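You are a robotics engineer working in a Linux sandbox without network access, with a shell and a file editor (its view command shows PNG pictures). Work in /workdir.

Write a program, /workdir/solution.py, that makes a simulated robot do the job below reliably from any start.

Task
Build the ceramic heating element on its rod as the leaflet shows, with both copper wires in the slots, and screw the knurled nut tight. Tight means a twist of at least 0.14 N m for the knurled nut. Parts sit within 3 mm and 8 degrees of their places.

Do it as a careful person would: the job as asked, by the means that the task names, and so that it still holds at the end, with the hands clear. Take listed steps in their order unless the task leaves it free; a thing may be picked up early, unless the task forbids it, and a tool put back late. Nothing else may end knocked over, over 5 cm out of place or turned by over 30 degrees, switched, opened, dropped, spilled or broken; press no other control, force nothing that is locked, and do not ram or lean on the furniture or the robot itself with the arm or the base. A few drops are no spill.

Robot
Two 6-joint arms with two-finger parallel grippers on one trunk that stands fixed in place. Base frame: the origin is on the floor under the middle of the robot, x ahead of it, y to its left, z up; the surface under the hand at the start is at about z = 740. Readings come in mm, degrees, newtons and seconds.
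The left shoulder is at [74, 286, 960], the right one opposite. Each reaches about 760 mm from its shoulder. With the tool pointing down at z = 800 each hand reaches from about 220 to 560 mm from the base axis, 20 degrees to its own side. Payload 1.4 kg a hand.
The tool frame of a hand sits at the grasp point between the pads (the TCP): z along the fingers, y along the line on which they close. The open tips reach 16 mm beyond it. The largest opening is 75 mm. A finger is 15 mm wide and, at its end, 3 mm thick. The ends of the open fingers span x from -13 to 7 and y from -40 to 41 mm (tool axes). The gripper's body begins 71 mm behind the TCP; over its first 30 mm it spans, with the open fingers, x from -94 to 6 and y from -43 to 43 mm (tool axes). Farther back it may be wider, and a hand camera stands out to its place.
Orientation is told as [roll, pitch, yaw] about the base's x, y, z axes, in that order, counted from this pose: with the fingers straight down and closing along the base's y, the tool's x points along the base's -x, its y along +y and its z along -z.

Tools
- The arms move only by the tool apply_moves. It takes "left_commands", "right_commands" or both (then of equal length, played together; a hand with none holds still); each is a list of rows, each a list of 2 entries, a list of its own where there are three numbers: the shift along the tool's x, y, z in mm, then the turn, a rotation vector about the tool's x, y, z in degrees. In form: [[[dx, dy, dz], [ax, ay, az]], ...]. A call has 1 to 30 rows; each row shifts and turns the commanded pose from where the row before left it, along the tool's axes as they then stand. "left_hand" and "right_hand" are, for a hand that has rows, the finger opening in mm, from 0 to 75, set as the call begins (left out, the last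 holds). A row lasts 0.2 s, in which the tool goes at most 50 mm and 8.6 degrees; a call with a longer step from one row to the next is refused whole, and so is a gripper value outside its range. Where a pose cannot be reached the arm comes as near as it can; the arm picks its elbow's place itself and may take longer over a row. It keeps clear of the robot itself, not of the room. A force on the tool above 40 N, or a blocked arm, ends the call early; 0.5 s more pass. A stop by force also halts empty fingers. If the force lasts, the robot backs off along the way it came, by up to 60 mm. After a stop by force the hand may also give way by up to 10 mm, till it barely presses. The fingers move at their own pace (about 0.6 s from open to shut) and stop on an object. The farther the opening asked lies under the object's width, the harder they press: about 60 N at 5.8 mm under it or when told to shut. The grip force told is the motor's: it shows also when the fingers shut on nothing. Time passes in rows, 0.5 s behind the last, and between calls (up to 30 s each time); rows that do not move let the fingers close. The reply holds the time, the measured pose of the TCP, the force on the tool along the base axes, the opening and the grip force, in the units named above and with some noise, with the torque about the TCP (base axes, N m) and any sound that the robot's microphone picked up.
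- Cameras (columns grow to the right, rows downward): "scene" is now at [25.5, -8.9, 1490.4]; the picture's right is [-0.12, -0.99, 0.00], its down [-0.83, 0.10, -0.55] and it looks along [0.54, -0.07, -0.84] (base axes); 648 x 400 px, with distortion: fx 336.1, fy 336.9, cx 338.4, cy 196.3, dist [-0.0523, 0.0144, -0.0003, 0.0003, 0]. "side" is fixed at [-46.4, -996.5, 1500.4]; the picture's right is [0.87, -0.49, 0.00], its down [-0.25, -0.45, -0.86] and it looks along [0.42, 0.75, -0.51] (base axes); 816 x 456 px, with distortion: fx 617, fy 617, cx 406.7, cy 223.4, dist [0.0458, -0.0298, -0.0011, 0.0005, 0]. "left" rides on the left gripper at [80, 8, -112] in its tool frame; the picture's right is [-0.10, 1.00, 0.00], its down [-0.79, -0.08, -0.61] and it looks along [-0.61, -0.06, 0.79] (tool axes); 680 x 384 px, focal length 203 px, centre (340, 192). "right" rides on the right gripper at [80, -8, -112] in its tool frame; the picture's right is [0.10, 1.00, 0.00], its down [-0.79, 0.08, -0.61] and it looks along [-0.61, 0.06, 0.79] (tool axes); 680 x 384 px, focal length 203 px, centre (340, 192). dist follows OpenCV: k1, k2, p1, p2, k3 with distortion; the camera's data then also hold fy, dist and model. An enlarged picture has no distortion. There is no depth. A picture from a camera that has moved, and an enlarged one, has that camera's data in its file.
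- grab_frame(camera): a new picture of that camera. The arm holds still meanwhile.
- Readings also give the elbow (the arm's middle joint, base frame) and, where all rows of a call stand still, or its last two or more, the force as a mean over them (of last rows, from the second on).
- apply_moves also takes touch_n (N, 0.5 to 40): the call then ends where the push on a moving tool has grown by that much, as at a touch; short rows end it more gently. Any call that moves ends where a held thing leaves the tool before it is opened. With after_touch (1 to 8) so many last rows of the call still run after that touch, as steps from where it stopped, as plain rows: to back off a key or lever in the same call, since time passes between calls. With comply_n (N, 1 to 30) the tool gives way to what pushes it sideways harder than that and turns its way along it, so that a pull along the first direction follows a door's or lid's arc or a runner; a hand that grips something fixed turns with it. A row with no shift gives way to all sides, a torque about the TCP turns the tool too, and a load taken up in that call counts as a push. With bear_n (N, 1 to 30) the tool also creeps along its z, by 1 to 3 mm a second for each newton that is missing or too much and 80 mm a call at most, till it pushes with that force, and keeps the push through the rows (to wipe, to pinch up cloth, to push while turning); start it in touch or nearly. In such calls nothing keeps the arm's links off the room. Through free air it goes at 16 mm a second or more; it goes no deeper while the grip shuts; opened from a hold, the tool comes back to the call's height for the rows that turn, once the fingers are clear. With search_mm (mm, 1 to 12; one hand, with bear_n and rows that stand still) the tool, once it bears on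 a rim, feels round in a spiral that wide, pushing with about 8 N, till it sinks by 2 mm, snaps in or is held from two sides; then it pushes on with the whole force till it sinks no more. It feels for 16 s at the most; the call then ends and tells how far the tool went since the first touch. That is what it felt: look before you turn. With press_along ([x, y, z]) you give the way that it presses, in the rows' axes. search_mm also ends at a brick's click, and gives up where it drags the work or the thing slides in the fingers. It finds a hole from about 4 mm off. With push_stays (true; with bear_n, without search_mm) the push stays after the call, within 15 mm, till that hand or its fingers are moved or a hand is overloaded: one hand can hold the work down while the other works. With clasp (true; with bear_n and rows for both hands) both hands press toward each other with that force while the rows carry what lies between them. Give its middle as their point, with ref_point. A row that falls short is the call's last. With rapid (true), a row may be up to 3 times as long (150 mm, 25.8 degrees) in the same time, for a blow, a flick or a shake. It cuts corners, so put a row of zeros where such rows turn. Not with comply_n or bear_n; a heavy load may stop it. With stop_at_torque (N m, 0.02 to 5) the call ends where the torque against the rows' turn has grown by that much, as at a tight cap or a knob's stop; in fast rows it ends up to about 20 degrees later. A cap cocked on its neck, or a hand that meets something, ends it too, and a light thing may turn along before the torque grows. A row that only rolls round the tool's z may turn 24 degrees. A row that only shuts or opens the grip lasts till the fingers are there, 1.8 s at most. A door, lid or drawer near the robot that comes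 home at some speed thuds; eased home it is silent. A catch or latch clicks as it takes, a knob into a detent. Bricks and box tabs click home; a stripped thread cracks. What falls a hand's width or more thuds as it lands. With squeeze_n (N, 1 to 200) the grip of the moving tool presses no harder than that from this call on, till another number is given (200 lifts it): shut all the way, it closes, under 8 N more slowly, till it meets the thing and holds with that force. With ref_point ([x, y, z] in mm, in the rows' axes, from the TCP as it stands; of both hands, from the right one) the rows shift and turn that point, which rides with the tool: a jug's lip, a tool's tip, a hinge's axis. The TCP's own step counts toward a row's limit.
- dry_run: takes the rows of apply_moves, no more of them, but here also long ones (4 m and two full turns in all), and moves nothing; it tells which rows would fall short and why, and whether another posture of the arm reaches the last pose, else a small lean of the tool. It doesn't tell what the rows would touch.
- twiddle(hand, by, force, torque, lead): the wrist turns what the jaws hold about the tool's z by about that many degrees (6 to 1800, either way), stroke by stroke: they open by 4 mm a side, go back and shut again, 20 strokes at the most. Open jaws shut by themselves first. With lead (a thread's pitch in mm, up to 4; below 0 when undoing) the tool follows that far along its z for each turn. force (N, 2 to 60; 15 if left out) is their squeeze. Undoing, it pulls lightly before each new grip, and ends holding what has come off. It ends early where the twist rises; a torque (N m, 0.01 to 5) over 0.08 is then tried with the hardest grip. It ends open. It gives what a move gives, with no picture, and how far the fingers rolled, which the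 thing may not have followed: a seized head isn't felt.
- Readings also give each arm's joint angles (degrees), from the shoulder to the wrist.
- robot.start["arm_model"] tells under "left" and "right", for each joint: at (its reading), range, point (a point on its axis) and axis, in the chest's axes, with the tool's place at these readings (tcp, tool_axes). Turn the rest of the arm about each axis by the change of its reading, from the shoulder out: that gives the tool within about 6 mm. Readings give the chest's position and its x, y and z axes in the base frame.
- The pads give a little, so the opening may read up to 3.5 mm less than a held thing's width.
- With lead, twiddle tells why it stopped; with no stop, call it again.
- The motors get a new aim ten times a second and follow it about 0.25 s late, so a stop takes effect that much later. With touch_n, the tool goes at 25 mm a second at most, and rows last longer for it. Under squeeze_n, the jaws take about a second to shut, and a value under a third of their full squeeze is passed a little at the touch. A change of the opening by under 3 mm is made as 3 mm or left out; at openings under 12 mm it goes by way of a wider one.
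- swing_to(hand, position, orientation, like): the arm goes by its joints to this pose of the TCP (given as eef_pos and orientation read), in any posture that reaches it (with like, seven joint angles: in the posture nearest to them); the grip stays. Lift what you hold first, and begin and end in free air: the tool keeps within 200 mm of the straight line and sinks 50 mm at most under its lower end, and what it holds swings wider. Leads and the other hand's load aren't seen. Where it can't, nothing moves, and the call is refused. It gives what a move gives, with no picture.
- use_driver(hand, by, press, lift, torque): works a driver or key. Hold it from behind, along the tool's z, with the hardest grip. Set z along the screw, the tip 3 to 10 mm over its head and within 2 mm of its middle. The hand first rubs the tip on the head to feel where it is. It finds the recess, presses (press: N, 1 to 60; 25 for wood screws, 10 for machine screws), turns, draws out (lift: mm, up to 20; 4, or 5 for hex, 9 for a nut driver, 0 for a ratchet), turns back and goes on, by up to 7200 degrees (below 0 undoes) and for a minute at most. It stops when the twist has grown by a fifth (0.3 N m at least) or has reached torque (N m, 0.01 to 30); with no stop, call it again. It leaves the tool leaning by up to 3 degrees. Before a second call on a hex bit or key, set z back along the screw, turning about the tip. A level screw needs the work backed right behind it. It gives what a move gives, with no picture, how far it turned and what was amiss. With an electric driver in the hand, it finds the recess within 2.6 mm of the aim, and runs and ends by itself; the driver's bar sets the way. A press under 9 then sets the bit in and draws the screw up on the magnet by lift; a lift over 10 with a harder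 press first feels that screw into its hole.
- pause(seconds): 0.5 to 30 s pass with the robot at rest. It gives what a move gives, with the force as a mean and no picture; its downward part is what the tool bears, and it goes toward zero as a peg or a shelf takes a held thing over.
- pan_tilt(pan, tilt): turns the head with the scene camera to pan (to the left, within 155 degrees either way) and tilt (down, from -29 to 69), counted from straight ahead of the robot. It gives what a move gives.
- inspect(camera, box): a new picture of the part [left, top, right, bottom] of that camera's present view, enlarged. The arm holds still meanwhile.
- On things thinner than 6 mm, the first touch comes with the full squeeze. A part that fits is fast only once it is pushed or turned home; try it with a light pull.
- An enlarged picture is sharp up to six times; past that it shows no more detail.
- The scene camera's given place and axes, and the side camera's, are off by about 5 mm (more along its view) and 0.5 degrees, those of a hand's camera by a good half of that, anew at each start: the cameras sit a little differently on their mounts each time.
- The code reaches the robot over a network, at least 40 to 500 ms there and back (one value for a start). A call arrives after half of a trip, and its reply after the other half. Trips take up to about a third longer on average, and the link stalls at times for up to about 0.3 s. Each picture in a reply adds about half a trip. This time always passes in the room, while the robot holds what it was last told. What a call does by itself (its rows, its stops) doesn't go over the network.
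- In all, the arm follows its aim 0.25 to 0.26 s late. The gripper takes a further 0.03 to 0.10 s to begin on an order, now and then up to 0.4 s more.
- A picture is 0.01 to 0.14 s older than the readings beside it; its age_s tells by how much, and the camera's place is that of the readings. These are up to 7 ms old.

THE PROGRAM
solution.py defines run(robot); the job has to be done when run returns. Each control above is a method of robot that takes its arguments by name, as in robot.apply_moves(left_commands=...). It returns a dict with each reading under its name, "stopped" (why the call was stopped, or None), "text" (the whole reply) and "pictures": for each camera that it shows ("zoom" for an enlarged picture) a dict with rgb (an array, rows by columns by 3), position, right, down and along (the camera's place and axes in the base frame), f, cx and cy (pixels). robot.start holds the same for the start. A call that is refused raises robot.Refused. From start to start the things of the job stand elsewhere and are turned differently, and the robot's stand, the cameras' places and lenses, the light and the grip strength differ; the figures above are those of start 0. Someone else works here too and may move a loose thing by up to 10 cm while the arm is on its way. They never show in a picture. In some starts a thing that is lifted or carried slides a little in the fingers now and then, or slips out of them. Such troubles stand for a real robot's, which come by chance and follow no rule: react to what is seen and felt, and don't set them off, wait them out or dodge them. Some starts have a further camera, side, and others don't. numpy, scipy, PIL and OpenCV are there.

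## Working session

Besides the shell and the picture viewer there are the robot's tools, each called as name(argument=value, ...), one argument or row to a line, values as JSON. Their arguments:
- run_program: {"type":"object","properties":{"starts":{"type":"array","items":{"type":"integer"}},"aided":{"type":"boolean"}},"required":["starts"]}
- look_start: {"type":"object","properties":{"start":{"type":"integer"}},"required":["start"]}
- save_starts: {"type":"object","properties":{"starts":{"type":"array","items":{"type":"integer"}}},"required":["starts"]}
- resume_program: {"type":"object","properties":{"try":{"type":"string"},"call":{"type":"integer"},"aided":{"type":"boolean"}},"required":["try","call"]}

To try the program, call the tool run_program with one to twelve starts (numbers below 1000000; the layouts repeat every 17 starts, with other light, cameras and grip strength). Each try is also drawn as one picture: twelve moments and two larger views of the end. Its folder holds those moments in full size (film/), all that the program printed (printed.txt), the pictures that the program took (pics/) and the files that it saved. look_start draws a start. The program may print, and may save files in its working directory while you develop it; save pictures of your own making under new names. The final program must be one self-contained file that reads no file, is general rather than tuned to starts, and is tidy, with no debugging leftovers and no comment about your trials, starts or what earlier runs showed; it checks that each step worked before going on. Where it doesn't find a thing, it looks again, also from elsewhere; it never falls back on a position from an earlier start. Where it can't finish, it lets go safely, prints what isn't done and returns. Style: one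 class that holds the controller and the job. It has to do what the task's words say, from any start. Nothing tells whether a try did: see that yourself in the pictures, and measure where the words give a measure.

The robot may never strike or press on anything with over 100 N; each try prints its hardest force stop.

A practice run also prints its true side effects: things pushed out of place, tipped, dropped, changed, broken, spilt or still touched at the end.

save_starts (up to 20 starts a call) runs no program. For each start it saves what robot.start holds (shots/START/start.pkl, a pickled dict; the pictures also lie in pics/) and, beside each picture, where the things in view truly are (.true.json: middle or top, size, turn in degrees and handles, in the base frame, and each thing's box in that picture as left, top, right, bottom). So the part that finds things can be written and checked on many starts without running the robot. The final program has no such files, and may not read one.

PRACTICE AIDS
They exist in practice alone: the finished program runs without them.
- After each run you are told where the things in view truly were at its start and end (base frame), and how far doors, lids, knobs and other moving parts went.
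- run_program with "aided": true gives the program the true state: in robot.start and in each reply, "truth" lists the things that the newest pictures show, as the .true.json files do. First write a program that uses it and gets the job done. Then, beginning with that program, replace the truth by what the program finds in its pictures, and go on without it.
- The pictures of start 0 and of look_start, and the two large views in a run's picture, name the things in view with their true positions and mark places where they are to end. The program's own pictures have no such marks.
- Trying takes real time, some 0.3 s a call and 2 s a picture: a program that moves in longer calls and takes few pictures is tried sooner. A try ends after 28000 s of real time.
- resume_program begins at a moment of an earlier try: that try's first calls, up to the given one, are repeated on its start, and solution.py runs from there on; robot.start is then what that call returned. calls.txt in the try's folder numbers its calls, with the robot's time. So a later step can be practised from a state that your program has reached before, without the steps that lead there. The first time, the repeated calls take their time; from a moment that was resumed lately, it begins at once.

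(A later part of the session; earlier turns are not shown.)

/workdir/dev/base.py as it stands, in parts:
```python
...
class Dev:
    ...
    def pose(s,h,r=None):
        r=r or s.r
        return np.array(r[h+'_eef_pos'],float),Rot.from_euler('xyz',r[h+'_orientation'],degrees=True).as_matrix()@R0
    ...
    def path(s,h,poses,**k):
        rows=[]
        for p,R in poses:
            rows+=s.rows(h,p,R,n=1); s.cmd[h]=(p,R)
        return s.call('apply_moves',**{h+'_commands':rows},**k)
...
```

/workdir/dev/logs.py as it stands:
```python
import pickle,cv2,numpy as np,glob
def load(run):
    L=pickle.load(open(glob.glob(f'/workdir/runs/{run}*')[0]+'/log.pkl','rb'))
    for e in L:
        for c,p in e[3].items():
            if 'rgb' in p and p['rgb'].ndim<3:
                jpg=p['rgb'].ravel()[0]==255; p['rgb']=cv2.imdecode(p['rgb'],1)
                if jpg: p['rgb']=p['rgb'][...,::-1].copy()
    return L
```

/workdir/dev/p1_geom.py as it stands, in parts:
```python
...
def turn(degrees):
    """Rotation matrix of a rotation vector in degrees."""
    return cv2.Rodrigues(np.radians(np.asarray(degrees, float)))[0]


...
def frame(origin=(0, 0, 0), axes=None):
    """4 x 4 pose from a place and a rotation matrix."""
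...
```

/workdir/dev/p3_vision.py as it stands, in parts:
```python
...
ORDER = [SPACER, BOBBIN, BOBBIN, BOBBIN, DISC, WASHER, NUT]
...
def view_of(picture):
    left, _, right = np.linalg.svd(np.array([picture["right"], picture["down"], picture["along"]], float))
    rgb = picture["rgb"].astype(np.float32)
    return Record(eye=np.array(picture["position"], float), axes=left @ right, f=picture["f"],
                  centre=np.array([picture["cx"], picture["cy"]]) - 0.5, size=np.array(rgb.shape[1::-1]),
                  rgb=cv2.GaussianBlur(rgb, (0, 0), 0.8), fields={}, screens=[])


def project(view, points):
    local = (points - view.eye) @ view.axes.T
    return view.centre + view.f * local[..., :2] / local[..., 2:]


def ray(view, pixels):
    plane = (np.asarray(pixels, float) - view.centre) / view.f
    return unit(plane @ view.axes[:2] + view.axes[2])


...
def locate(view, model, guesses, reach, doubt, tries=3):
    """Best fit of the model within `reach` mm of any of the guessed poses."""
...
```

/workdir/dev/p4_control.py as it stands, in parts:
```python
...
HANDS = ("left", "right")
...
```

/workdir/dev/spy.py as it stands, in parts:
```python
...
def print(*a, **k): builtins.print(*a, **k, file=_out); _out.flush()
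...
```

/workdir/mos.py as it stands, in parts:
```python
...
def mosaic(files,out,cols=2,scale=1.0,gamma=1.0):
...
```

run_program(
  starts=[17,18,26,27,28,32,33,22],
  aided=true,
)

```text
start 17: the program ran to its end; ended at 10 s after 12 calls; force stops 0; side effects: none; picture: runs/019_start17/film.png
truly, at the start (base frame, mm): cold spacer middle [382.0, 55.0, 760.0], turned 141.0 degrees; wound bobbin middle [493.0, 160.0, 766.0], turned -31.0 degrees; wound bobbin middle [571.0, -28.0, 766.0], turned 73.0 degrees; wound bobbin middle [686.0, -137.0, 757.0], turned -87.0 degrees; end disc middle [550.0, -310.0, 767.0], turned -90.0 degrees; thick washer middle [460.0, -210.0, 763.0], turned -90.0 degrees; knurled nut middle [396.0, -57.0, 759.0], turned -78.0 degrees; element head middle [520.0, -100.0, 833.0], turned -90.0 degrees; element kit board middle [520.0, -100.0, 754.0], turned -90.0 degrees; blue t-shirt middle [472.0, -548.0, 784.0], its own corners (two of the hem, then the upper outer ends) [[378.0, -556.0, 743.0], [482.0, -529.0, 742.0], [391.0, -676.0, 752.0], [403.0, -488.0, 741.0]], the middle of its top edge [582.0, -579.0, 744.0], 12% lying open
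truly, at the end (base frame, mm): cold spacer middle [382.0, 55.0, 760.0], turned 141.0 degrees; wound bobbin middle [493.0, 160.0, 766.0], turned -31.0 degrees; wound bobbin middle [571.0, -28.0, 766.0], turned 73.0 degrees; wound bobbin middle [686.0, -137.0, 757.0], turned -87.0 degrees; end disc middle [550.0, -310.0, 767.0], turned -90.0 degrees; thick washer middle [460.0, -210.0, 763.0], turned -90.0 degrees; knurled nut middle [396.0, -57.0, 759.0], turned -78.0 degrees; blue t-shirt middle [472.0, -548.0, 784.0], its own corners (two of the hem, then the upper outer ends) [[378.0, -556.0, 743.0], [482.0, -529.0, 742.0], [391.0, -676.0, 752.0], [403.0, -488.0, 741.0]], the middle of its top edge [582.0, -579.0, 744.0], 12% lying open

start 18: the program ran to its end; ended at 7 s after 19 calls; force stops 0; side effects: none; picture: runs/019_start18/film.png
truly, at the start (base frame, mm): cold spacer middle [503.0, 117.0, 763.0], turned 6.0 degrees; wound bobbin middle [411.0, 176.0, 766.0], turned 101.0 degrees; wound bobbin middle [479.0, 189.0, 766.0], turned 7.0 degrees; wound bobbin middle [569.0, -74.0, 766.0], turned -65.0 degrees; end disc middle [550.0, -210.0, 767.0], turned -90.0 degrees; thick washer middle [460.0, -110.0, 763.0], turned -90.0 degrees; knurled nut middle [509.0, -163.0, 759.0], turned -168.0 degrees; blue t-shirt middle [472.0, -448.0, 784.0], its own corners (two of the hem, then the upper outer ends) [[378.0, -456.0, 743.0], [482.0, -429.0, 742.0], [391.0, -576.0, 752.0], [403.0, -388.0, 741.0]], the middle of its top edge [582.0, -479.0, 744.0], 12% lying open; folded blue t-shirt middle [381.0, -802.0, 769.0], turned -89.0 degrees; folded blue t-shirt middle [387.0, -798.0, 749.0], turned -91.0 degrees
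truly, at the end (base frame, mm): cold spacer middle [503.0, 117.0, 763.0], turned 6.0 degrees; wound bobbin middle [411.0, 176.0, 766.0], turned 101.0 degrees; wound bobbin middle [479.0, 189.0, 766.0], turned 7.0 degrees; wound bobbin middle [569.0, -74.0, 766.0], turned -65.0 degrees; end disc middle [550.0, -210.0, 767.0], turned -90.0 degrees; thick washer middle [460.0, -110.0, 763.0], turned -90.0 degrees; knurled nut middle [509.0, -163.0, 759.0], turned -168.0 degrees; blue t-shirt middle [472.0, -448.0, 784.0], its own corners (two of the hem, then the upper outer ends) [[378.0, -456.0, 743.0], [482.0, -429.0, 742.0], [391.0, -576.0, 752.0], [403.0, -388.0, 741.0]], the middle of its top edge [582.0, -479.0, 744.0], 12% lying open; folded blue t-shirt middle [381.0, -802.0, 769.0], turned -89.0 degrees; folded blue t-shirt middle [387.0, -798.0, 749.0], turned -91.0 degrees

start 26: the program ran to its end; ended at 8 s after 12 calls; force stops 0; side effects: none; picture: runs/019_start26/film.png
truly, at the start (base frame, mm): cold spacer middle [415.0, 204.0, 763.0], turned 168.0 degrees; wound bobbin middle [639.0, 39.0, 766.0], turned 137.0 degrees; wound bobbin middle [401.0, 139.0, 766.0], turned 95.0 degrees; wound bobbin middle [622.0, -62.0, 766.0], turned 75.0 degrees; end disc middle [550.0, -160.0, 767.0], turned -90.0 degrees; thick washer middle [460.0, -60.0, 763.0], turned -90.0 degrees; knurled nut middle [466.0, -231.0, 749.0], turned -84.0 degrees; element head middle [520.0, 50.0, 833.0], turned -90.0 degrees; element kit board middle [520.0, 50.0, 754.0], turned -90.0 degrees; blue t-shirt middle [472.0, -398.0, 784.0], its own corners (two of the hem, then the upper outer ends) [[378.0, -406.0, 743.0], [482.0, -379.0,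 742.0], [391.0, -526.0, 752.0], [403.0, -338.0, 741.0]], the middle of its top edge [582.0, -429.0, 744.0], 12% lying open; folded blue t-shirt middle [381.0, -752.0, 769.0], turned -89.0 degrees; folded blue t-shirt middle [387.0, -748.0, 749.0], turned -91.0 degrees
truly, at the end (base frame, mm): cold spacer middle [415.0, 204.0, 763.0], turned 168.0 degrees; wound bobbin middle [639.0, 39.0, 766.0], turned 137.0 degrees; wound bobbin middle [401.0, 139.0, 766.0], turned 95.0 degrees; wound bobbin middle [622.0, -62.0, 766.0], turned 75.0 degrees; end disc middle [550.0, -160.0, 767.0], turned -90.0 degrees; thick washer middle [460.0, -60.0, 763.0], turned -90.0 degrees; knurled nut middle [466.0, -231.0, 749.0], turned -84.0 degrees; blue t-shirt middle [472.0, -398.0, 784.0], its own corners (two of the hem, then the upper outer ends) [[378.0, -406.0, 743.0], [482.0, -379.0, 742.0], [391.0, -526.0, 752.0], [403.0, -338.0, 741.0]], the middle of its top edge [582.0, -429.0, 744.0], 12% lying open; folded blue t-shirt middle [381.0, -752.0, 769.0], turned -89.0 degrees; folded blue t-shirt middle [387.0, -748.0, 749.0], turned -91.0 degrees

start 27: the program ran to its end; ended at 9 s after 19 calls; force stops 0; side effects: none; picture: runs/019_start27/film.png
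truly, at the start (base frame, mm): cold spacer middle [493.0, 83.0, 763.0], turned -6.0 degrees; wound bobbin middle [515.0, 283.0, 761.0], turned 55.0 degrees; wound bobbin middle [485.0, 183.0, 766.0], turned 21.0 degrees; wound bobbin middle [619.0, 214.0, 766.0], turned -43.0 degrees; end disc middle [550.0, -210.0, 767.0], turned -90.0 degrees; thick washer middle [460.0, -110.0, 763.0], turned -90.0 degrees; knurled nut middle [436.0, 20.0, 759.0], turned 94.0 degrees; blue t-shirt middle [472.0, -448.0, 784.0], its own corners (two of the hem, then the upper outer ends) [[378.0, -456.0, 743.0], [482.0, -429.0, 742.0], [391.0, -576.0, 752.0], [403.0, -388.0, 741.0]], the middle of its top edge [582.0, -479.0, 744.0], 12% lying open; folded blue t-shirt middle [381.0, -802.0, 769.0], turned -89.0 degrees; folded blue t-shirt middle [387.0, -798.0, 749.0], turned -91.0 degrees
truly, at the end (base frame, mm): cold spacer middle [493.0, 83.0, 763.0], turned -6.0 degrees; wound bobbin middle [515.0, 283.0, 761.0], turned 55.0 degrees; wound bobbin middle [485.0, 183.0, 766.0], turned 21.0 degrees; wound bobbin middle [619.0, 214.0, 766.0], turned -43.0 degrees; end disc middle [550.0, -210.0, 767.0], turned -90.0 degrees; thick washer middle [460.0, -110.0, 763.0], turned -90.0 degrees; knurled nut middle [436.0, 20.0, 759.0], turned 94.0 degrees; blue t-shirt middle [472.0, -448.0, 784.0], its own corners (two of the hem, then the upper outer ends) [[378.0, -456.0, 743.0], [482.0, -429.0, 742.0], [391.0, -576.0, 752.0], [403.0, -388.0, 741.0]], the middle of its top edge [582.0, -479.0, 744.0], 12% lying open; folded blue t-shirt middle [381.0, -802.0, 769.0], turned -89.0 degrees; folded blue t-shirt middle [387.0, -798.0, 749.0], turned -91.0 degrees

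start 28: the program ran to its end; ended at 7 s after 19 calls; force stops 0; side effects: none; picture: runs/019_start28/film.png
truly, at the start (base frame, mm): cold spacer middle [567.0, -207.0, 763.0], turned -16.0 degrees; wound bobbin middle [453.0, 157.0, 766.0], turned 130.0 degrees; wound bobbin middle [376.0, 120.0, 761.0], turned -122.0 degrees; wound bobbin middle [634.0, 117.0, 766.0], turned 152.0 degrees; end disc middle [550.0, -260.0, 767.0], turned -90.0 degrees; thick washer middle [460.0, -160.0, 763.0], turned -90.0 degrees; knurled nut middle [391.0, -80.0, 759.0], turned -35.0 degrees; element head middle [520.0, -50.0, 833.0], turned -90.0 degrees; element kit board middle [520.0, -50.0, 754.0], turned -90.0 degrees; blue t-shirt middle [472.0, -498.0, 784.0], its own corners (two of the hem, then the upper outer ends) [[378.0, -506.0, 743.0], [482.0, -479.0, 742.0], [391.0, -626.0, 752.0], [403.0, -438.0, 741.0]], the middle of its top edge [582.0, -529.0, 744.0], 12% lying open
truly, at the end (base frame, mm): cold spacer middle [567.0, -207.0, 763.0], turned -16.0 degrees; wound bobbin middle [453.0, 157.0, 766.0], turned 130.0 degrees; wound bobbin middle [376.0, 120.0, 761.0], turned -122.0 degrees; wound bobbin middle [634.0, 117.0, 766.0], turned 152.0 degrees; end disc middle [550.0, -260.0, 767.0], turned -90.0 degrees; thick washer middle [460.0, -160.0, 763.0], turned -90.0 degrees; knurled nut middle [391.0, -80.0, 759.0], turned -35.0 degrees; blue t-shirt middle [472.0, -498.0, 784.0], its own corners (two of the hem, then the upper outer ends) [[378.0, -506.0, 743.0], [482.0, -479.0, 742.0], [391.0, -626.0, 752.0], [403.0, -438.0, 741.0]], the middle of its top edge [582.0, -529.0, 744.0], 12% lying open

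start 32: the program ran to its end; ended at 7 s after 16 calls; force stops 0; side effects: none; picture: runs/019_start32/film.png
truly, at the start (base frame, mm): cold spacer middle [635.0, 111.0, 763.0], turned 38.0 degrees; wound bobbin middle [627.0, -75.0, 766.0], turned 78.0 degrees; wound bobbin middle [474.0, 232.0, 766.0], turned -26.0 degrees; wound bobbin middle [477.0, 336.0, 760.0], turned -81.0 degrees; end disc middle [550.0, -160.0, 767.0], turned -90.0 degrees; thick washer middle [460.0, -60.0, 763.0], turned -90.0 degrees; knurled nut middle [425.0, -3.0, 759.0], turned -110.0 degrees; blue t-shirt middle [472.0, -398.0, 784.0], its own corners (two of the hem, then the upper outer ends) [[378.0, -406.0, 743.0], [482.0, -379.0, 742.0], [391.0, -526.0, 752.0], [403.0, -338.0, 741.0]], the middle of its top edge [582.0, -429.0, 744.0], 12% lying open; element head middle [520.0, 50.0, 833.0], turned -90.0 degrees; element kit board middle [520.0, 50.0, 754.0], turned -90.0 degrees; folded blue t-shirt middle [381.0, -752.0, 769.0], turned -89.0 degrees; folded blue t-shirt middle [387.0, -748.0, 749.0], turned -91.0 degrees
truly, at the end (base frame, mm): cold spacer middle [635.0, 111.0, 763.0], turned 38.0 degrees; wound bobbin middle [627.0, -75.0, 766.0], turned 78.0 degrees; wound bobbin middle [474.0, 232.0, 766.0], turned -26.0 degrees; wound bobbin middle [477.0, 336.0, 760.0], turned -81.0 degrees; end disc middle [550.0, -160.0, 767.0], turned -90.0 degrees; thick washer middle [460.0, -60.0, 763.0], turned -90.0 degrees; knurled nut middle [425.0, -3.0, 759.0], turned -110.0 degrees; blue t-shirt middle [472.0, -398.0, 784.0], its own corners (two of the hem, then the upper outer ends) [[378.0, -406.0, 743.0], [482.0, -379.0, 742.0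], [391.0, -526.0, 752.0], [403.0, -338.0, 741.0]], the middle of its top edge [582.0, -429.0, 744.0], 12% lying open; folded blue t-shirt middle [381.0, -752.0, 769.0], turned -89.0 degrees; folded blue t-shirt middle [387.0, -748.0, 749.0], turned -91.0 degrees

start 33: the program ran to its end; ended at 6 s after 16 calls; force stops 0; side effects: none; picture: runs/019_start33/film.png
truly, at the start (base frame, mm): cold spacer middle [659.0, 27.0, 759.0], turned -62.0 degrees; wound bobbin middle [554.0, 206.0, 766.0], turned -111.0 degrees; wound bobbin middle [399.0, 154.0, 766.0], turned 72.0 degrees; wound bobbin middle [468.0, 249.0, 754.0], turned -129.0 degrees; end disc middle [550.0, -260.0, 767.0], turned -90.0 degrees; thick washer middle [460.0, -160.0, 763.0], turned -90.0 degrees; knurled nut middle [496.0, -330.0, 752.0], turned -4.0 degrees; element head middle [520.0, -50.0, 833.0], turned -90.0 degrees; blue t-shirt middle [472.0, -498.0, 784.0], its own corners (two of the hem, then the upper outer ends) [[378.0, -506.0, 743.0], [482.0, -479.0, 742.0], [391.0, -626.0, 752.0], [403.0, -438.0, 741.0]], the middle of its top edge [582.0, -529.0, 744.0], 12% lying open; element kit board middle [520.0, -50.0, 754.0], turned -90.0 degrees
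truly, at the end (base frame, mm): cold spacer middle [659.0, 27.0, 759.0], turned -62.0 degrees; wound bobbin middle [554.0, 206.0, 766.0], turned -111.0 degrees; wound bobbin middle [399.0, 154.0, 766.0], turned 72.0 degrees; wound bobbin middle [468.0, 249.0, 754.0], turned -129.0 degrees; end disc middle [550.0, -260.0, 767.0], turned -90.0 degrees; thick washer middle [460.0, -160.0, 763.0], turned -90.0 degrees; knurled nut middle [496.0, -330.0, 752.0], turned -4.0 degrees; blue t-shirt middle [472.0, -498.0, 784.0], its own corners (two of the hem, then the upper outer ends) [[378.0, -506.0, 743.0], [482.0, -479.0, 742.0], [391.0, -626.0, 752.0], [403.0, -438.0, 741.0]], the middle of its top edge [582.0, -529.0, 744.0], 12% lying open

start 22: the program ran to its end; ended at 7 s after 12 calls; force stops 0; side effects: none; picture: runs/019_start22/film.png
truly, at the start (base frame, mm): cold spacer middle [567.0, -76.0, 763.0], turned 77.0 degrees; wound bobbin middle [467.0, 259.0, 766.0], turned 63.0 degrees; wound bobbin middle [535.0, 290.0, 754.0], turned 109.0 degrees; wound bobbin middle [620.0, 64.0, 766.0], turned 128.0 degrees; end disc middle [550.0, -210.0, 767.0], turned -90.0 degrees; thick washer middle [460.0, -110.0, 763.0], turned -90.0 degrees; knurled nut middle [505.0, -90.0, 759.0], turned 41.0 degrees; blue t-shirt middle [472.0, -448.0, 784.0], its own corners (two of the hem, then the upper outer ends) [[378.0, -456.0, 743.0], [482.0, -429.0, 742.0], [391.0, -576.0, 752.0], [403.0, -388.0, 741.0]], the middle of its top edge [582.0, -479.0, 744.0], 12% lying open; folded blue t-shirt middle [381.0, -802.0, 769.0], turned -89.0 degrees; folded blue t-shirt middle [387.0, -798.0, 749.0], turned -91.0 degrees
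truly, at the end (base frame, mm): cold spacer middle [567.0, -76.0, 763.0], turned 77.0 degrees; wound bobbin middle [467.0, 259.0, 766.0], turned 63.0 degrees; wound bobbin middle [535.0, 290.0, 754.0], turned 109.0 degrees; wound bobbin middle [620.0, 64.0, 766.0], turned 128.0 degrees; end disc middle [550.0, -210.0, 767.0], turned -90.0 degrees; thick washer middle [460.0, -110.0, 763.0], turned -90.0 degrees; knurled nut middle [505.0, -90.0, 759.0], turned 41.0 degrees; blue t-shirt middle [472.0, -448.0, 784.0], its own corners (two of the hem, then the upper outer ends) [[378.0, -456.0, 743.0], [482.0, -429.0, 742.0], [391.0, -576.0, 752.0], [403.0, -388.0, 741.0]], the middle of its top edge [582.0, -479.0, 744.0], 12% lying open; folded blue t-shirt middle [381.0, -802.0, 769.0], turned -89.0 degrees; folded blue t-shirt middle [387.0, -798.0, 749.0], turned -91.0 degrees
```

```bash
cd /workdir; cat > dev/t24.py <<'EOF'
import sys; sys.path.insert(0,'dev')
from lib import *
def pano(n):
    L=load(f'019_start{n}'); Z=[e for e in L if e[0]=='inspect']; P=[e[3]['zoom'] for e in Z]
    return L,Z,P
if __name__=='__main__':
  fs=[]
  for n in (17,26,33,22):
    L,Z,P=pano(n); print(open(f'runs/019_start{n}/out.txt').read())
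    print([(e[1]['box'],p['rgb'].shape,p['f'],p['cx'],p['cy']) for e,p in zip(Z,P)][:3])
    cx=max(p['cx'] for p in P); cy=max(p['cy'] for p in P)
    W=int(max(cx-p['cx']+p['rgb'].shape[1] for p in P))+2; H=int(max(cy-p['cy']+p['rgb'].shape[0] for p in P))+2
    im=np.zeros((H,W,3),np.uint8)
    for p in P:
        x,y=int(round(cx-p['cx'])),int(round(cy-p['cy'])); h,w=p['rgb'].shape[:2]; im[y:y+h,x:x+w]=p['rgb']
    cv2.imwrite(f'/tmp/p{n}.png',cv2.resize(im[...,::-1],(1000,520),interpolation=cv2.INTER_AREA)); cv2.imwrite(f'/tmp/P{n}.png',im[...,::-1]); fs.append(f'/tmp/p{n}.png'); print(im.shape)
  mosaic(fs,'/tmp/m.png',2,1,1)
EOF
python3 dev/t24.py
```

```text
  !! stopped 1 apply_moves stopped in row 4 (left hand): the arm was blocked; the commanded pose is now the measured one
[4 6s] {'position': array([  28. ,    0. , 1492.6]), 'right': array([ 0., -1.,  0.]), 'down': array([-0.82,  0.  , -0.57]), 'along': array([ 0.57,  0.  , -0.82]), 'f': 271.9, 'cx': 338.4, 'cy': 196.3, 'fy': 272.6, 'dist': array([-0.05,  0.01, -0.  ,  0.  ,  0.  ]), 'model': 'radial', 'age_s': 0.095}
[4 6s] [150.78 147.6 ] [525.02 279.45] [4 2]

[([151.0, 148.0, 259.0, 214.0], (398, 648, 3), 1568.8, 1108.1, 288.9), ([240.0, 148.0, 348.0, 214.0], (398, 648, 3), 1618.7, 590.9, 290.1), ([328.0, 148.0, 436.0, 214.0], (398, 648, 3), 1620.1, 61.7, 290.5)]
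(788, 2215, 3)
[4 6s] {'position': array([  28.2,   -0.1, 1492.8]), 'right': array([-0., -1.,  0.]), 'down': array([-0.82,  0.  , -0.57]), 'along': array([ 0.57, -0.  , -0.82]), 'f': 263.5, 'cx': 338.4, 'cy': 196.3, 'fy': 264.2, 'dist': array([-0.05,  0.01, -0.  ,  0.  ,  0.  ]), 'model': 'radial', 'age_s': 0.107}
[4 6s] [156.22 149.66] [519.12 277.8 ] [4 2]

[([156.0, 150.0, 264.0, 216.0], (398, 648, 3), 1521.4, 1079.2, 277.1), ([241.0, 150.0, 349.0, 216.0], (398, 648, 3), 1567.3, 584.5, 278.5), ([326.0, 150.0, 434.0, 216.0], (398, 648, 3), 1569.9, 73.9, 278.3)]
(771, 2150, 3)
[4 5s] {'position': array([  28.1,   -0.1, 1492.6]), 'right': array([-0., -1.,  0.]), 'down': array([-0.82,  0.  , -0.57]), 'along': array([ 0.57, -0.  , -0.82]), 'f': 278.2, 'cx': 338.4, 'cy': 196.3, 'fy': 278.9, 'dist': array([-0.05,  0.01, -0.  ,  0.  ,  0.  ]), 'model': 'radial', 'age_s': 0.023}
[4 5s] [146.08 146.32] [529.01 281.78] [4 3]

[([146.0, 146.0, 254.0, 212.0], (398, 648, 3), 1604.0, 1136.9, 300.6), ([238.0, 146.0, 346.0, 212.0], (398, 648, 3), 1656.3, 602.5, 302.3), ([329.0, 146.0, 437.0, 212.0], (398, 648, 3), 1657.7, 56.0, 302.4)]
(818, 2266, 3)
[4 4s] {'position': array([  28.2,    0. , 1492.8]), 'right': array([ 0., -1.,  0.]), 'down': array([-0.82, -0.  , -0.57]), 'along': array([ 0.57,  0.  , -0.82]), 'f': 268.0, 'cx': 338.4, 'cy': 196.3, 'fy': 268.7, 'dist': array([-0.05,  0.01, -0.  ,  0.  ,  0.  ]), 'model': 'radial', 'age_s': 0.034}
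[4 4s] [153.55 148.84] [522.63 279.15] [4 2]

[([154.0, 149.0, 262.0, 215.0], (398, 648, 3), 1547.4, 1091.0, 282.8), ([241.0, 149.0, 349.0, 215.0], (398, 648, 3), 1595.3, 584.5, 284.4), ([328.0, 149.0, 436.0, 215.0], (398, 648, 3), 1596.7, 61.7, 284.4)]
(782, 2186, 3)
```

View /tmp/m.png

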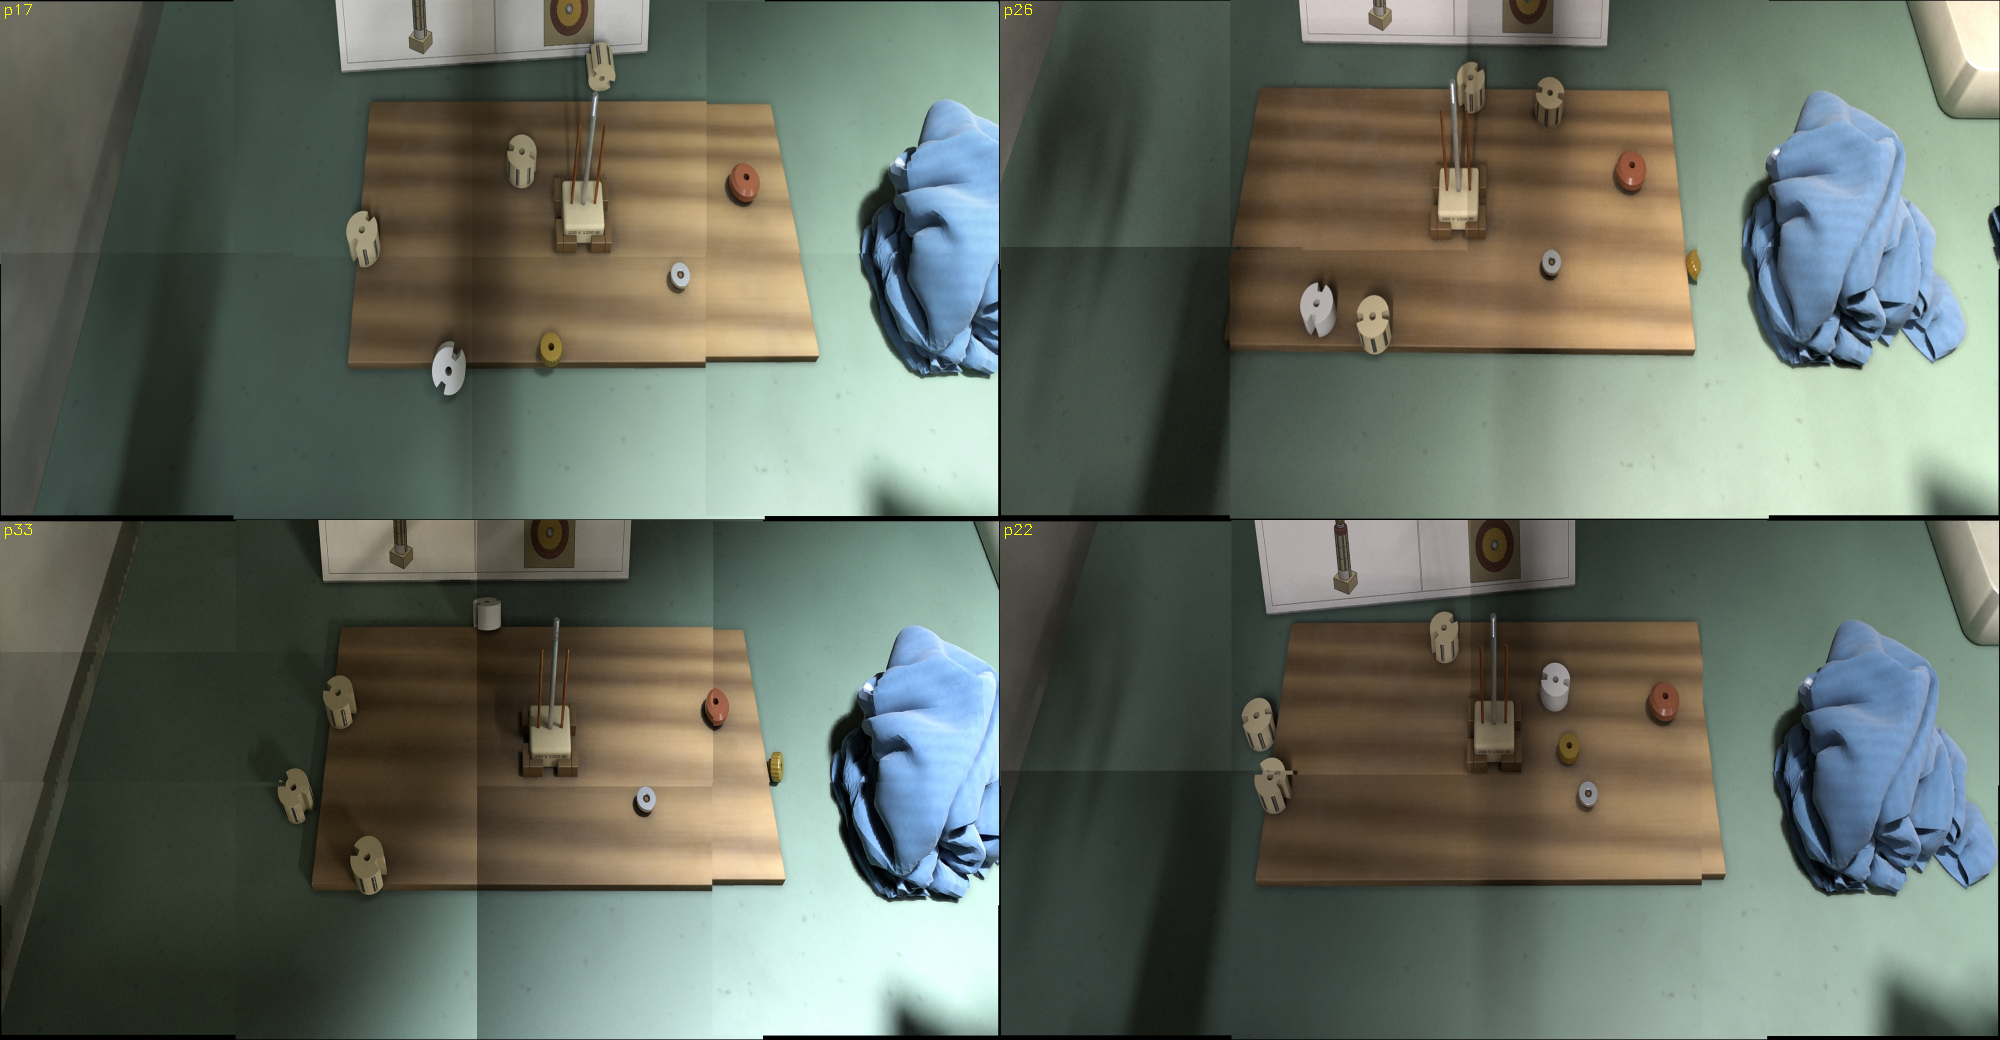

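```bash
cd /workdir; python3 - <<'EOF'
import sys; sys.path.insert(0,'dev')
from lib import *
L=load('019_start17')
for e in L[:3]:
    r=e[2]; print(e[0],r.get('stopped'),r['t']); 
    for h in HANDS: print('  ',h,r[h+'_eef_pos'],r[h+'_orientation'],r[h+'_joint angles'],r[h+'_force'],r[h+'_elbow'])
print(L[1][1]); print(L[1][2]['text'][:400])
import pickle
for n in range(17):
    r=pickle.load(open(f'shots/{n}/start.pkl','rb')); print(n,[ (np.array(r[h+'_eef_pos']).round(),np.array(r[h+'_orientation']).round()) for h in HANDS],r['chest position'],r['pictures']['scene']['f'])
print(L[0][2]['arm_model']['left']['range'])
EOF
```

```text
start None 0.0
   left [288.7, 423.4, 980.1] [0.7, 0.1, 0.3] [-24.0, 5.7, 0.0, 98.6, 75.5, 90.7, -23.8] [1.1, -1.0, -0.7] [102.0, 319.0, 1223.0]
   right [311.7, -240.1, 1016.7] [0.5, 0.1, 0.0] [11.2, 7.0, 0.0, 88.8, 84.1, 89.5, 11.2] [-0.5, 0.3, 0.3] [111.0, -290.1, 1222.0]
apply_moves stopped in row 4 (left hand): the arm was blocked; the commanded pose is now the measured one 1.8
   left [239.9, 460.5, 997.1] [0.8, -11.8, 16.4] [-40.4, -8.1, 0.0, 107.3, 69.7, 86.0, -23.5] [-0.9, -0.1, 0.0] [47.1, 289.1, 1220.9]
   right [311.8, -240.1, 1016.7] [0.5, 0.1, 0.0] [11.2, 7.0, 0.0, 88.8, 84.2, 89.5, 11.2] [-0.3, -0.1, -1.0] [111.0, -290.1, 1222.0]
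apply_moves None 4.0
   left [240.1, 460.4, 997.1] [0.8, -11.8, 16.4] [-40.4, -8.1, 0.0, 107.3, 69.7, 85.9, -23.5] [0.0, 0.3, -0.7] [47.1, 289.1, 1220.9]
   right [228.5, -468.4, 1002.4] [-0.7, -15.2, -20.0] [-44.7, -11.5, 0.0, 109.0, 68.3, 84.3, -23.9] [0.4, 0.2, 0.0] [36.9, -276.8, 1219.0]
{'left_commands': [[[14.592230684035712, 11.778282343672572, -4.6559912689584735], [-0.4681233125954254, -3.7075179386795956, -4.920019944051414]], [[13.19929447929104, 13.014020193218073, -5.454657611571065], [-0.46812331259542556, -3.7075179386795964, -4.920019944051414]], [[11.656960455204, 14.129712791612178, -6.148648255703051], [-0.4681233125954249, -3.7075179386795964, -4.920019944051411]], [[9.98314500915842, 15.112399786792139, -6.7299015156451105], [-0.46812331259542617, -3.7075179386795947, -4.920019944051417]]]}
t: 1.8
left_eef_pos: [239.9, 460.5, 997.1]
left_orientation: [0.8, -11.8, 16.4]
left_force: [-0.9, -0.1, 0.0]
left_moment: [0.0, -0.02, -0.02]
left_finger_gap: 75.0
left_finger_force: 0.2
left_joint angles: [-40.4, -8.1, 0.0, 107.3, 69.7, 86.0, -23.5]
left_elbow: [47.1, 289.1, 1220.9]
right_eef_pos: [311.8, -240.1, 1016.7]
right_orientation: [0.5, 0.1, 0.0]
right_force: [-0.3, -0.1, -1.0]
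right_mo
0 [(array([ 269.,   48., 1007.]), array([ 0., -0., -0.])), (array([ 330., -215.,  981.]), array([ 0.,  0., -0.]))] [-0.1, 0.2, 959.9] 336.1
1 [(array([304., 141., 982.]), array([ 0., -0., -0.])), (array([ 260., -469.,  981.]), array([-1.,  0., -0.]))] [0.1, -0.2, 960.0] 280.6
2 [(array([294., 416., 979.]), array([1., 0., 0.])), (array([ 328., -218.,  982.]), array([ 0., -0., -0.]))] [0.2, -0.1, 960.1] 355.0
3 [(array([281., 437., 978.]), array([1., 0., 0.])), (array([ 242., -483., 1032.]), array([-1., -0., -0.]))] [0.1, -0.1, 959.8] 359.7
4 [(array([266.,  65., 982.]), array([ 0., -0., -0.])), (array([ 241., -488., 1011.]), array([-1., -1., -0.]))] [0.0, 0.1, 960.0] 306.8
5 [(array([ 268.,  455., 1009.]), array([1., 0., 0.])), (array([ 257., -468., 1026.]), array([-1.,  0., -0.]))] [-0.1, -0.1, 960.0] 336.9
6 [(array([269., 455., 981.]), array([1., 0., 0.])), (array([ 336., -204.,  983.]), array([-1.,  0.,  0.]))] [0.0, 0.0, 960.2] 341.6
7 [(array([ 302.,  146., 1014.]), array([ 0., -0.,  0.])), (array([ 304., -138.,  982.]), array([ 0., -0.,  0.]))] [0.1, -0.1, 960.1] 263.7
8 [(array([255., 473., 980.]), array([1., 0., 0.])), (array([ 272., -450.,  979.]), array([-1., -0., -0.]))] [-0.2, 0.1, 960.2] 329.1
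9 [(array([293., 158., 982.]), array([-0.,  0., -0.])), (array([ 265., -464.,  980.]), array([-1.,  0., -0.]))] [-0.1, 0.2, 959.9] 281.2
10 [(array([ 257.,  467., 1007.]), array([1., 0., 0.])), (array([ 303., -136.,  982.]), array([0., 0., 0.]))] [-0.1, 0.1, 959.9] 343.9
11 [(array([289., 419., 980.]), array([1., 1., 0.])), (array([ 308., -247.,  981.]), array([ 0., -0., -0.]))] [0.1, 0.1, 959.9] 270.6
12 [(array([ 268.,  454., 1010.]), array([1., 0., 0.])), (array([ 291., -162., 1007.]), array([1., 0., 0.]))] [-0.1, 0.0, 960.0] 271.5
13 [(array([315., 106., 983.]), array([-1.,  0., -0.])), (array([ 247., -482., 1022.]), array([-1.,  0., -0.]))] [0.1, 0.1, 960.0] 292.7
14 [(array([263., 468., 981.]), array([ 1., -0.,  0.])), (array([ 302., -140., 1011.]), array([ 1., -0.,  0.]))] [-0.1, 0.1, 960.1] 283.5
15 [(array([338., 204., 982.]), array([-1., -0.,  0.])), (array([ 312., -117.,  982.]), array([0., 0., 0.]))] [0.0, 0.1, 960.0] 358.1
16 [(array([288., 426., 980.]), array([1., 0., 0.])), (array([ 234., -497.,  981.]), array([-0.,  0.,  0.]))] [0.0, -0.2, 960.0] 339.7
[[-148.0, 173.0], [-88.0, 118.0], [0.0, 0.0], [2.0, 175.0], [-88.0, 88.0], [2.0, 178.0], [-118.0, 118.0]]
```

```bash
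cd /workdir; python3 - <<'EOF'
import sys; sys.path.insert(0,'dev')
from lib import *
from t24 import pano
for n,pts in ((17,[(165,0),(36,515)]),(26,[(55,0),(0,160)]),(33,[(142,0),(0,510)]),(22,[(100,0),(0,300)])):
    L,Z,P=pano(n); cx=max(p['cx'] for p in P); cy=max(p['cy'] for p in P); H,W=cv2.imread(f'/tmp/P{n}.png').shape[:2]
    v=view_of(P[0]); v.centre=np.array([cx,cy])
    for u,w in pts:
        d=ray(v,[u*W/1000,w*H/520]); print(n,v.eye+d*(740-v.eye[2])/d[2])
EOF
ls runs/019_start17/film; grep -l "blocked" runs/*/out.txt
```

```text
17 [791.6  499.04 740.  ]
17 [266.47 493.98 740.  ]
26 [793.07 665.39 740.  ]
26 [588.2  664.18 740.  ]
33 [797.64 535.65 740.  ]
33 [268.04 533.77 740.  ]
22 [792.42 596.03 740.  ]
22 [442.93 603.24 740.  ]
00_0s.png
01_0s.png
02_5s.png
03_5s.png
04_5s.png
05_5s.png
06_6s.png
07_6s.png
08_6s.png
09_6s.png
10_10s.png
11_10s.png
runs/019_start17/out.txt
```

View /workdir/runs/019_start17/film.png

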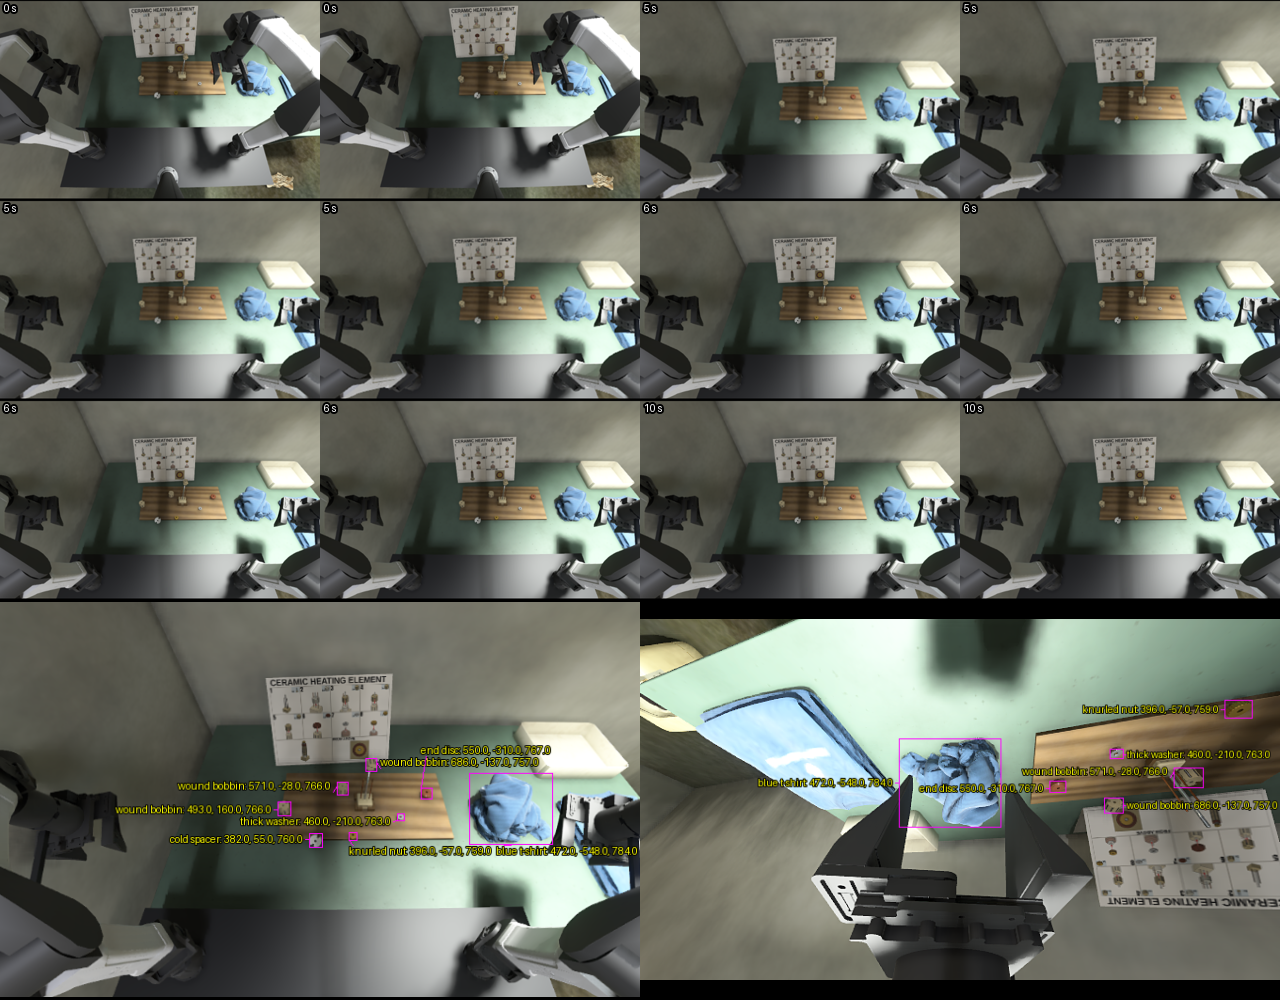

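```bash
cd /workdir; cat > dev/fake.py <<'EOF'
from lib import *
class Fake:
    """serves scene zooms from the tiles of run 019"""
    def __init__(s,n):
        L=load(f'019_start{n}'); s.start=dict(L[0][2],pictures=L[0][3]); s.n=0
        s.g=[e for e in L if e[0]=='grab_frame'][0]; s.p=p=s.g[3]['scene']; s.truth=s.g[2]['truth']
        s.F=F=p['f']*6; W,H=648*6,400*6; s.c=np.array([p['cx'],p['cy']])*6
        K=np.array([[p['f'],0,p['cx']-.5],[0,p['fy'],p['cy']-.5],[0,0,1]]); K2=np.array([[F,0,s.c[0]-.5],[0,F,s.c[1]-.5],[0,0,1]])
        im=cv2.remap(p['rgb'],*cv2.initUndistortRectifyMap(K,p['dist'],None,K2,(W,H),cv2.CV_32FC1),cv2.INTER_LINEAR).astype(np.float32); base=im.copy()
        for e in L:
            if e[0]!='inspect': continue
            q=e[3]['zoom']; k=F/q['f']; M=np.array([[k,0,s.c[0]-.5-k*(q['cx']-.5)],[0,k,s.c[1]-.5-k*(q['cy']-.5)]])
            w=cv2.warpAffine(q['rgb'],M,(W,H),flags=cv2.INTER_CUBIC); m=cv2.warpAffine(np.ones(q['rgb'].shape[:2],np.float32),M,(W,H))>.999
            im[m]=w[m]*(base[m].mean()/w[m].mean())
        s.im=np.clip(im,0,255).astype(np.uint8)
    def grab_frame(s,camera): return dict(s.g[2],pictures={'scene':s.p})
    def pan_tilt(s,**k): return dict(s.g[2],pictures={})
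    def inspect(s,camera,box):
        s.n+=1; b=np.round(np.array(box)*6).astype(int); k=648/(b[2]-b[0])
        im=cv2.resize(s.im[b[1]:b[3],b[0]:b[2]],None,fx=k,fy=k,interpolation=cv2.INTER_AREA)
        return dict(pictures={'zoom':dict(s.p,rgb=im,f=s.F*k,cx=(s.c[0]-b[0])*k,cy=(s.c[1]-b[1])*k)})
STARTS=(17,18,26,27,28,32,33,22)
EOF
cat > dev/t25.py <<'EOF'
import sys; sys.path.insert(0,'dev')
from fake import *
def chroma(rgb): l=np.log(rgb+6.); return l[...,:2]-l[...,1:]
for n in STARTS:
    f=Fake(n); v=view_of(f.inspect('scene',[140,80,540,327])['pictures']['zoom'])
    y0=[t for t in f.truth if t['name']=='end disc'][0]['centre'][1]+210
    def col(P,r=2):
        q=project(v,np.array(P,float)).round().astype(int); return v.rgb[q[1]-r:q[1]+r+1,q[0]-r:q[0]+r+1].reshape(-1,3)
    wood=np.median([np.median(chroma(col([x,y0+y,752])),0) for x in range(410,640,30) for y in range(-250,260,50)],0)
    tab=np.median([np.median(chroma(col([x,y0+y,740])),0) for x in (300,340) for y in range(-250,260,50)],0)
    print(n,'wood',wood,'table',tab-wood,end=' ')
    for t in sorted(f.truth,key=lambda t:t['name']):
        K=[k for k in ORDER if k.name==t['name']]
        if not K: continue
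        w=view_of(f.inspect('scene',np.r_[project(view_of(f.p),np.array(t['centre']))-[54,33],project(view_of(f.p),np.array(t['centre']))+[54,33]])['pictures']['zoom'])
        ft=locate(w,K[0].model,[frame(t['centre'],turn([0,0,t['yaw']]))],20,(10,3)); q=project(w,ft.pose[:3,3]).round().astype(int); r=int(K[0].radius*1.1)
        print(t['name'][-4:],np.median(chroma(w.rgb[q[1]-r:q[1]+r,q[0]-r:q[0]+r]).reshape(-1,2),0)-wood,round(ft.score,2),end=' ')
    print()
EOF
python3 dev/t25.py
```

```text
17 wood [0.17 0.3 ] table [-0.33 -0.22] acer [-0.19 -0.3 ] 0.31 disc [0.28 0.01] 0.81  nut [-0.01  0.43] 0.58 sher [-0.21 -0.31] 0.74 bbin [-0.12 -0.11] 0.8 bbin [-0.12 -0.08] 0.85 bbin [-0.11 -0.09] 0.3 
18 wood [0.19 0.29] table [-0.32 -0.21] acer [-0.19 -0.29] 0.88 disc [0.3  0.02] 0.79  nut [0.   0.45] 0.61 sher [-0.19 -0.3 ] 0.77 bbin [-0.13 -0.1 ] 0.87 bbin [-0.12 -0.09] 0.84 bbin [-0.11 -0.09] 0.85 
26 wood [0.22 0.31] table [-0.35 -0.2 ] acer [-0.2 -0.3] 0.85 disc [0.3  0.01] 0.79  nut [-0.01  0.48] 0.4 sher [-0.2  -0.29] 0.74 bbin [-0.11 -0.08] 0.78 bbin [-0.13 -0.11] 0.87 bbin [-0.1  -0.05] 0.76 
27 wood [0.2  0.32] table [-0.33 -0.21] acer [-0.19 -0.29] 0.92 disc [0.3  0.02] 0.8  nut [0.01 0.49] 0.62 sher [-0.19 -0.3 ] 0.78 bbin [-0.12 -0.08] 0.26 bbin [-0.12 -0.09] 0.86 bbin [-0.13 -0.11] 0.85 
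28 wood [0.18 0.3 ] table [-0.35 -0.22] acer [-0.19 -0.28] 0.87 disc [ 0.29 -0.  ] 0.78  nut [-0.01  0.42] 0.56 sher [-0.21 -0.32] 0.76 bbin [-0.13 -0.07] 0.85 bbin [-0.14 -0.1 ] 0.25 bbin [-0.12 -0.06] 0.84 
32 wood [0.19 0.26] table [-0.35 -0.21] acer [-0.19 -0.28] 0.85 disc [ 0.3 -0. ] 0.79  nut [0.   0.42] 0.61 sher [-0.21 -0.31] 0.74 bbin [-0.11 -0.06] 0.87 bbin [-0.12 -0.08] 0.8 bbin [-0.11 -0.02] 0.33 
33 wood [0.17 0.28] table [-0.32 -0.24] acer [-0.13 -0.16] 0.48 disc [ 0.29 -0.01] 0.81  nut [0.   0.44] 0.34 sher [-0.2  -0.34] 0.76 bbin [-0.07  0.04] 0.85 bbin [-0.08  0.02] 0.85 bbin [-0.07  0.02] 0.82 
22 wood [0.21 0.29] table [-0.35 -0.21] acer [-0.2  -0.27] 0.92 disc [0.29 0.01] 0.8  nut [0.   0.46] 0.65 sher [-0.21 -0.32] 0.77 bbin [-0.11 -0.09] 0.8 bbin [-0.12 -0.09] 0.81 bbin [-0.11 -0.08] 0.79 
```

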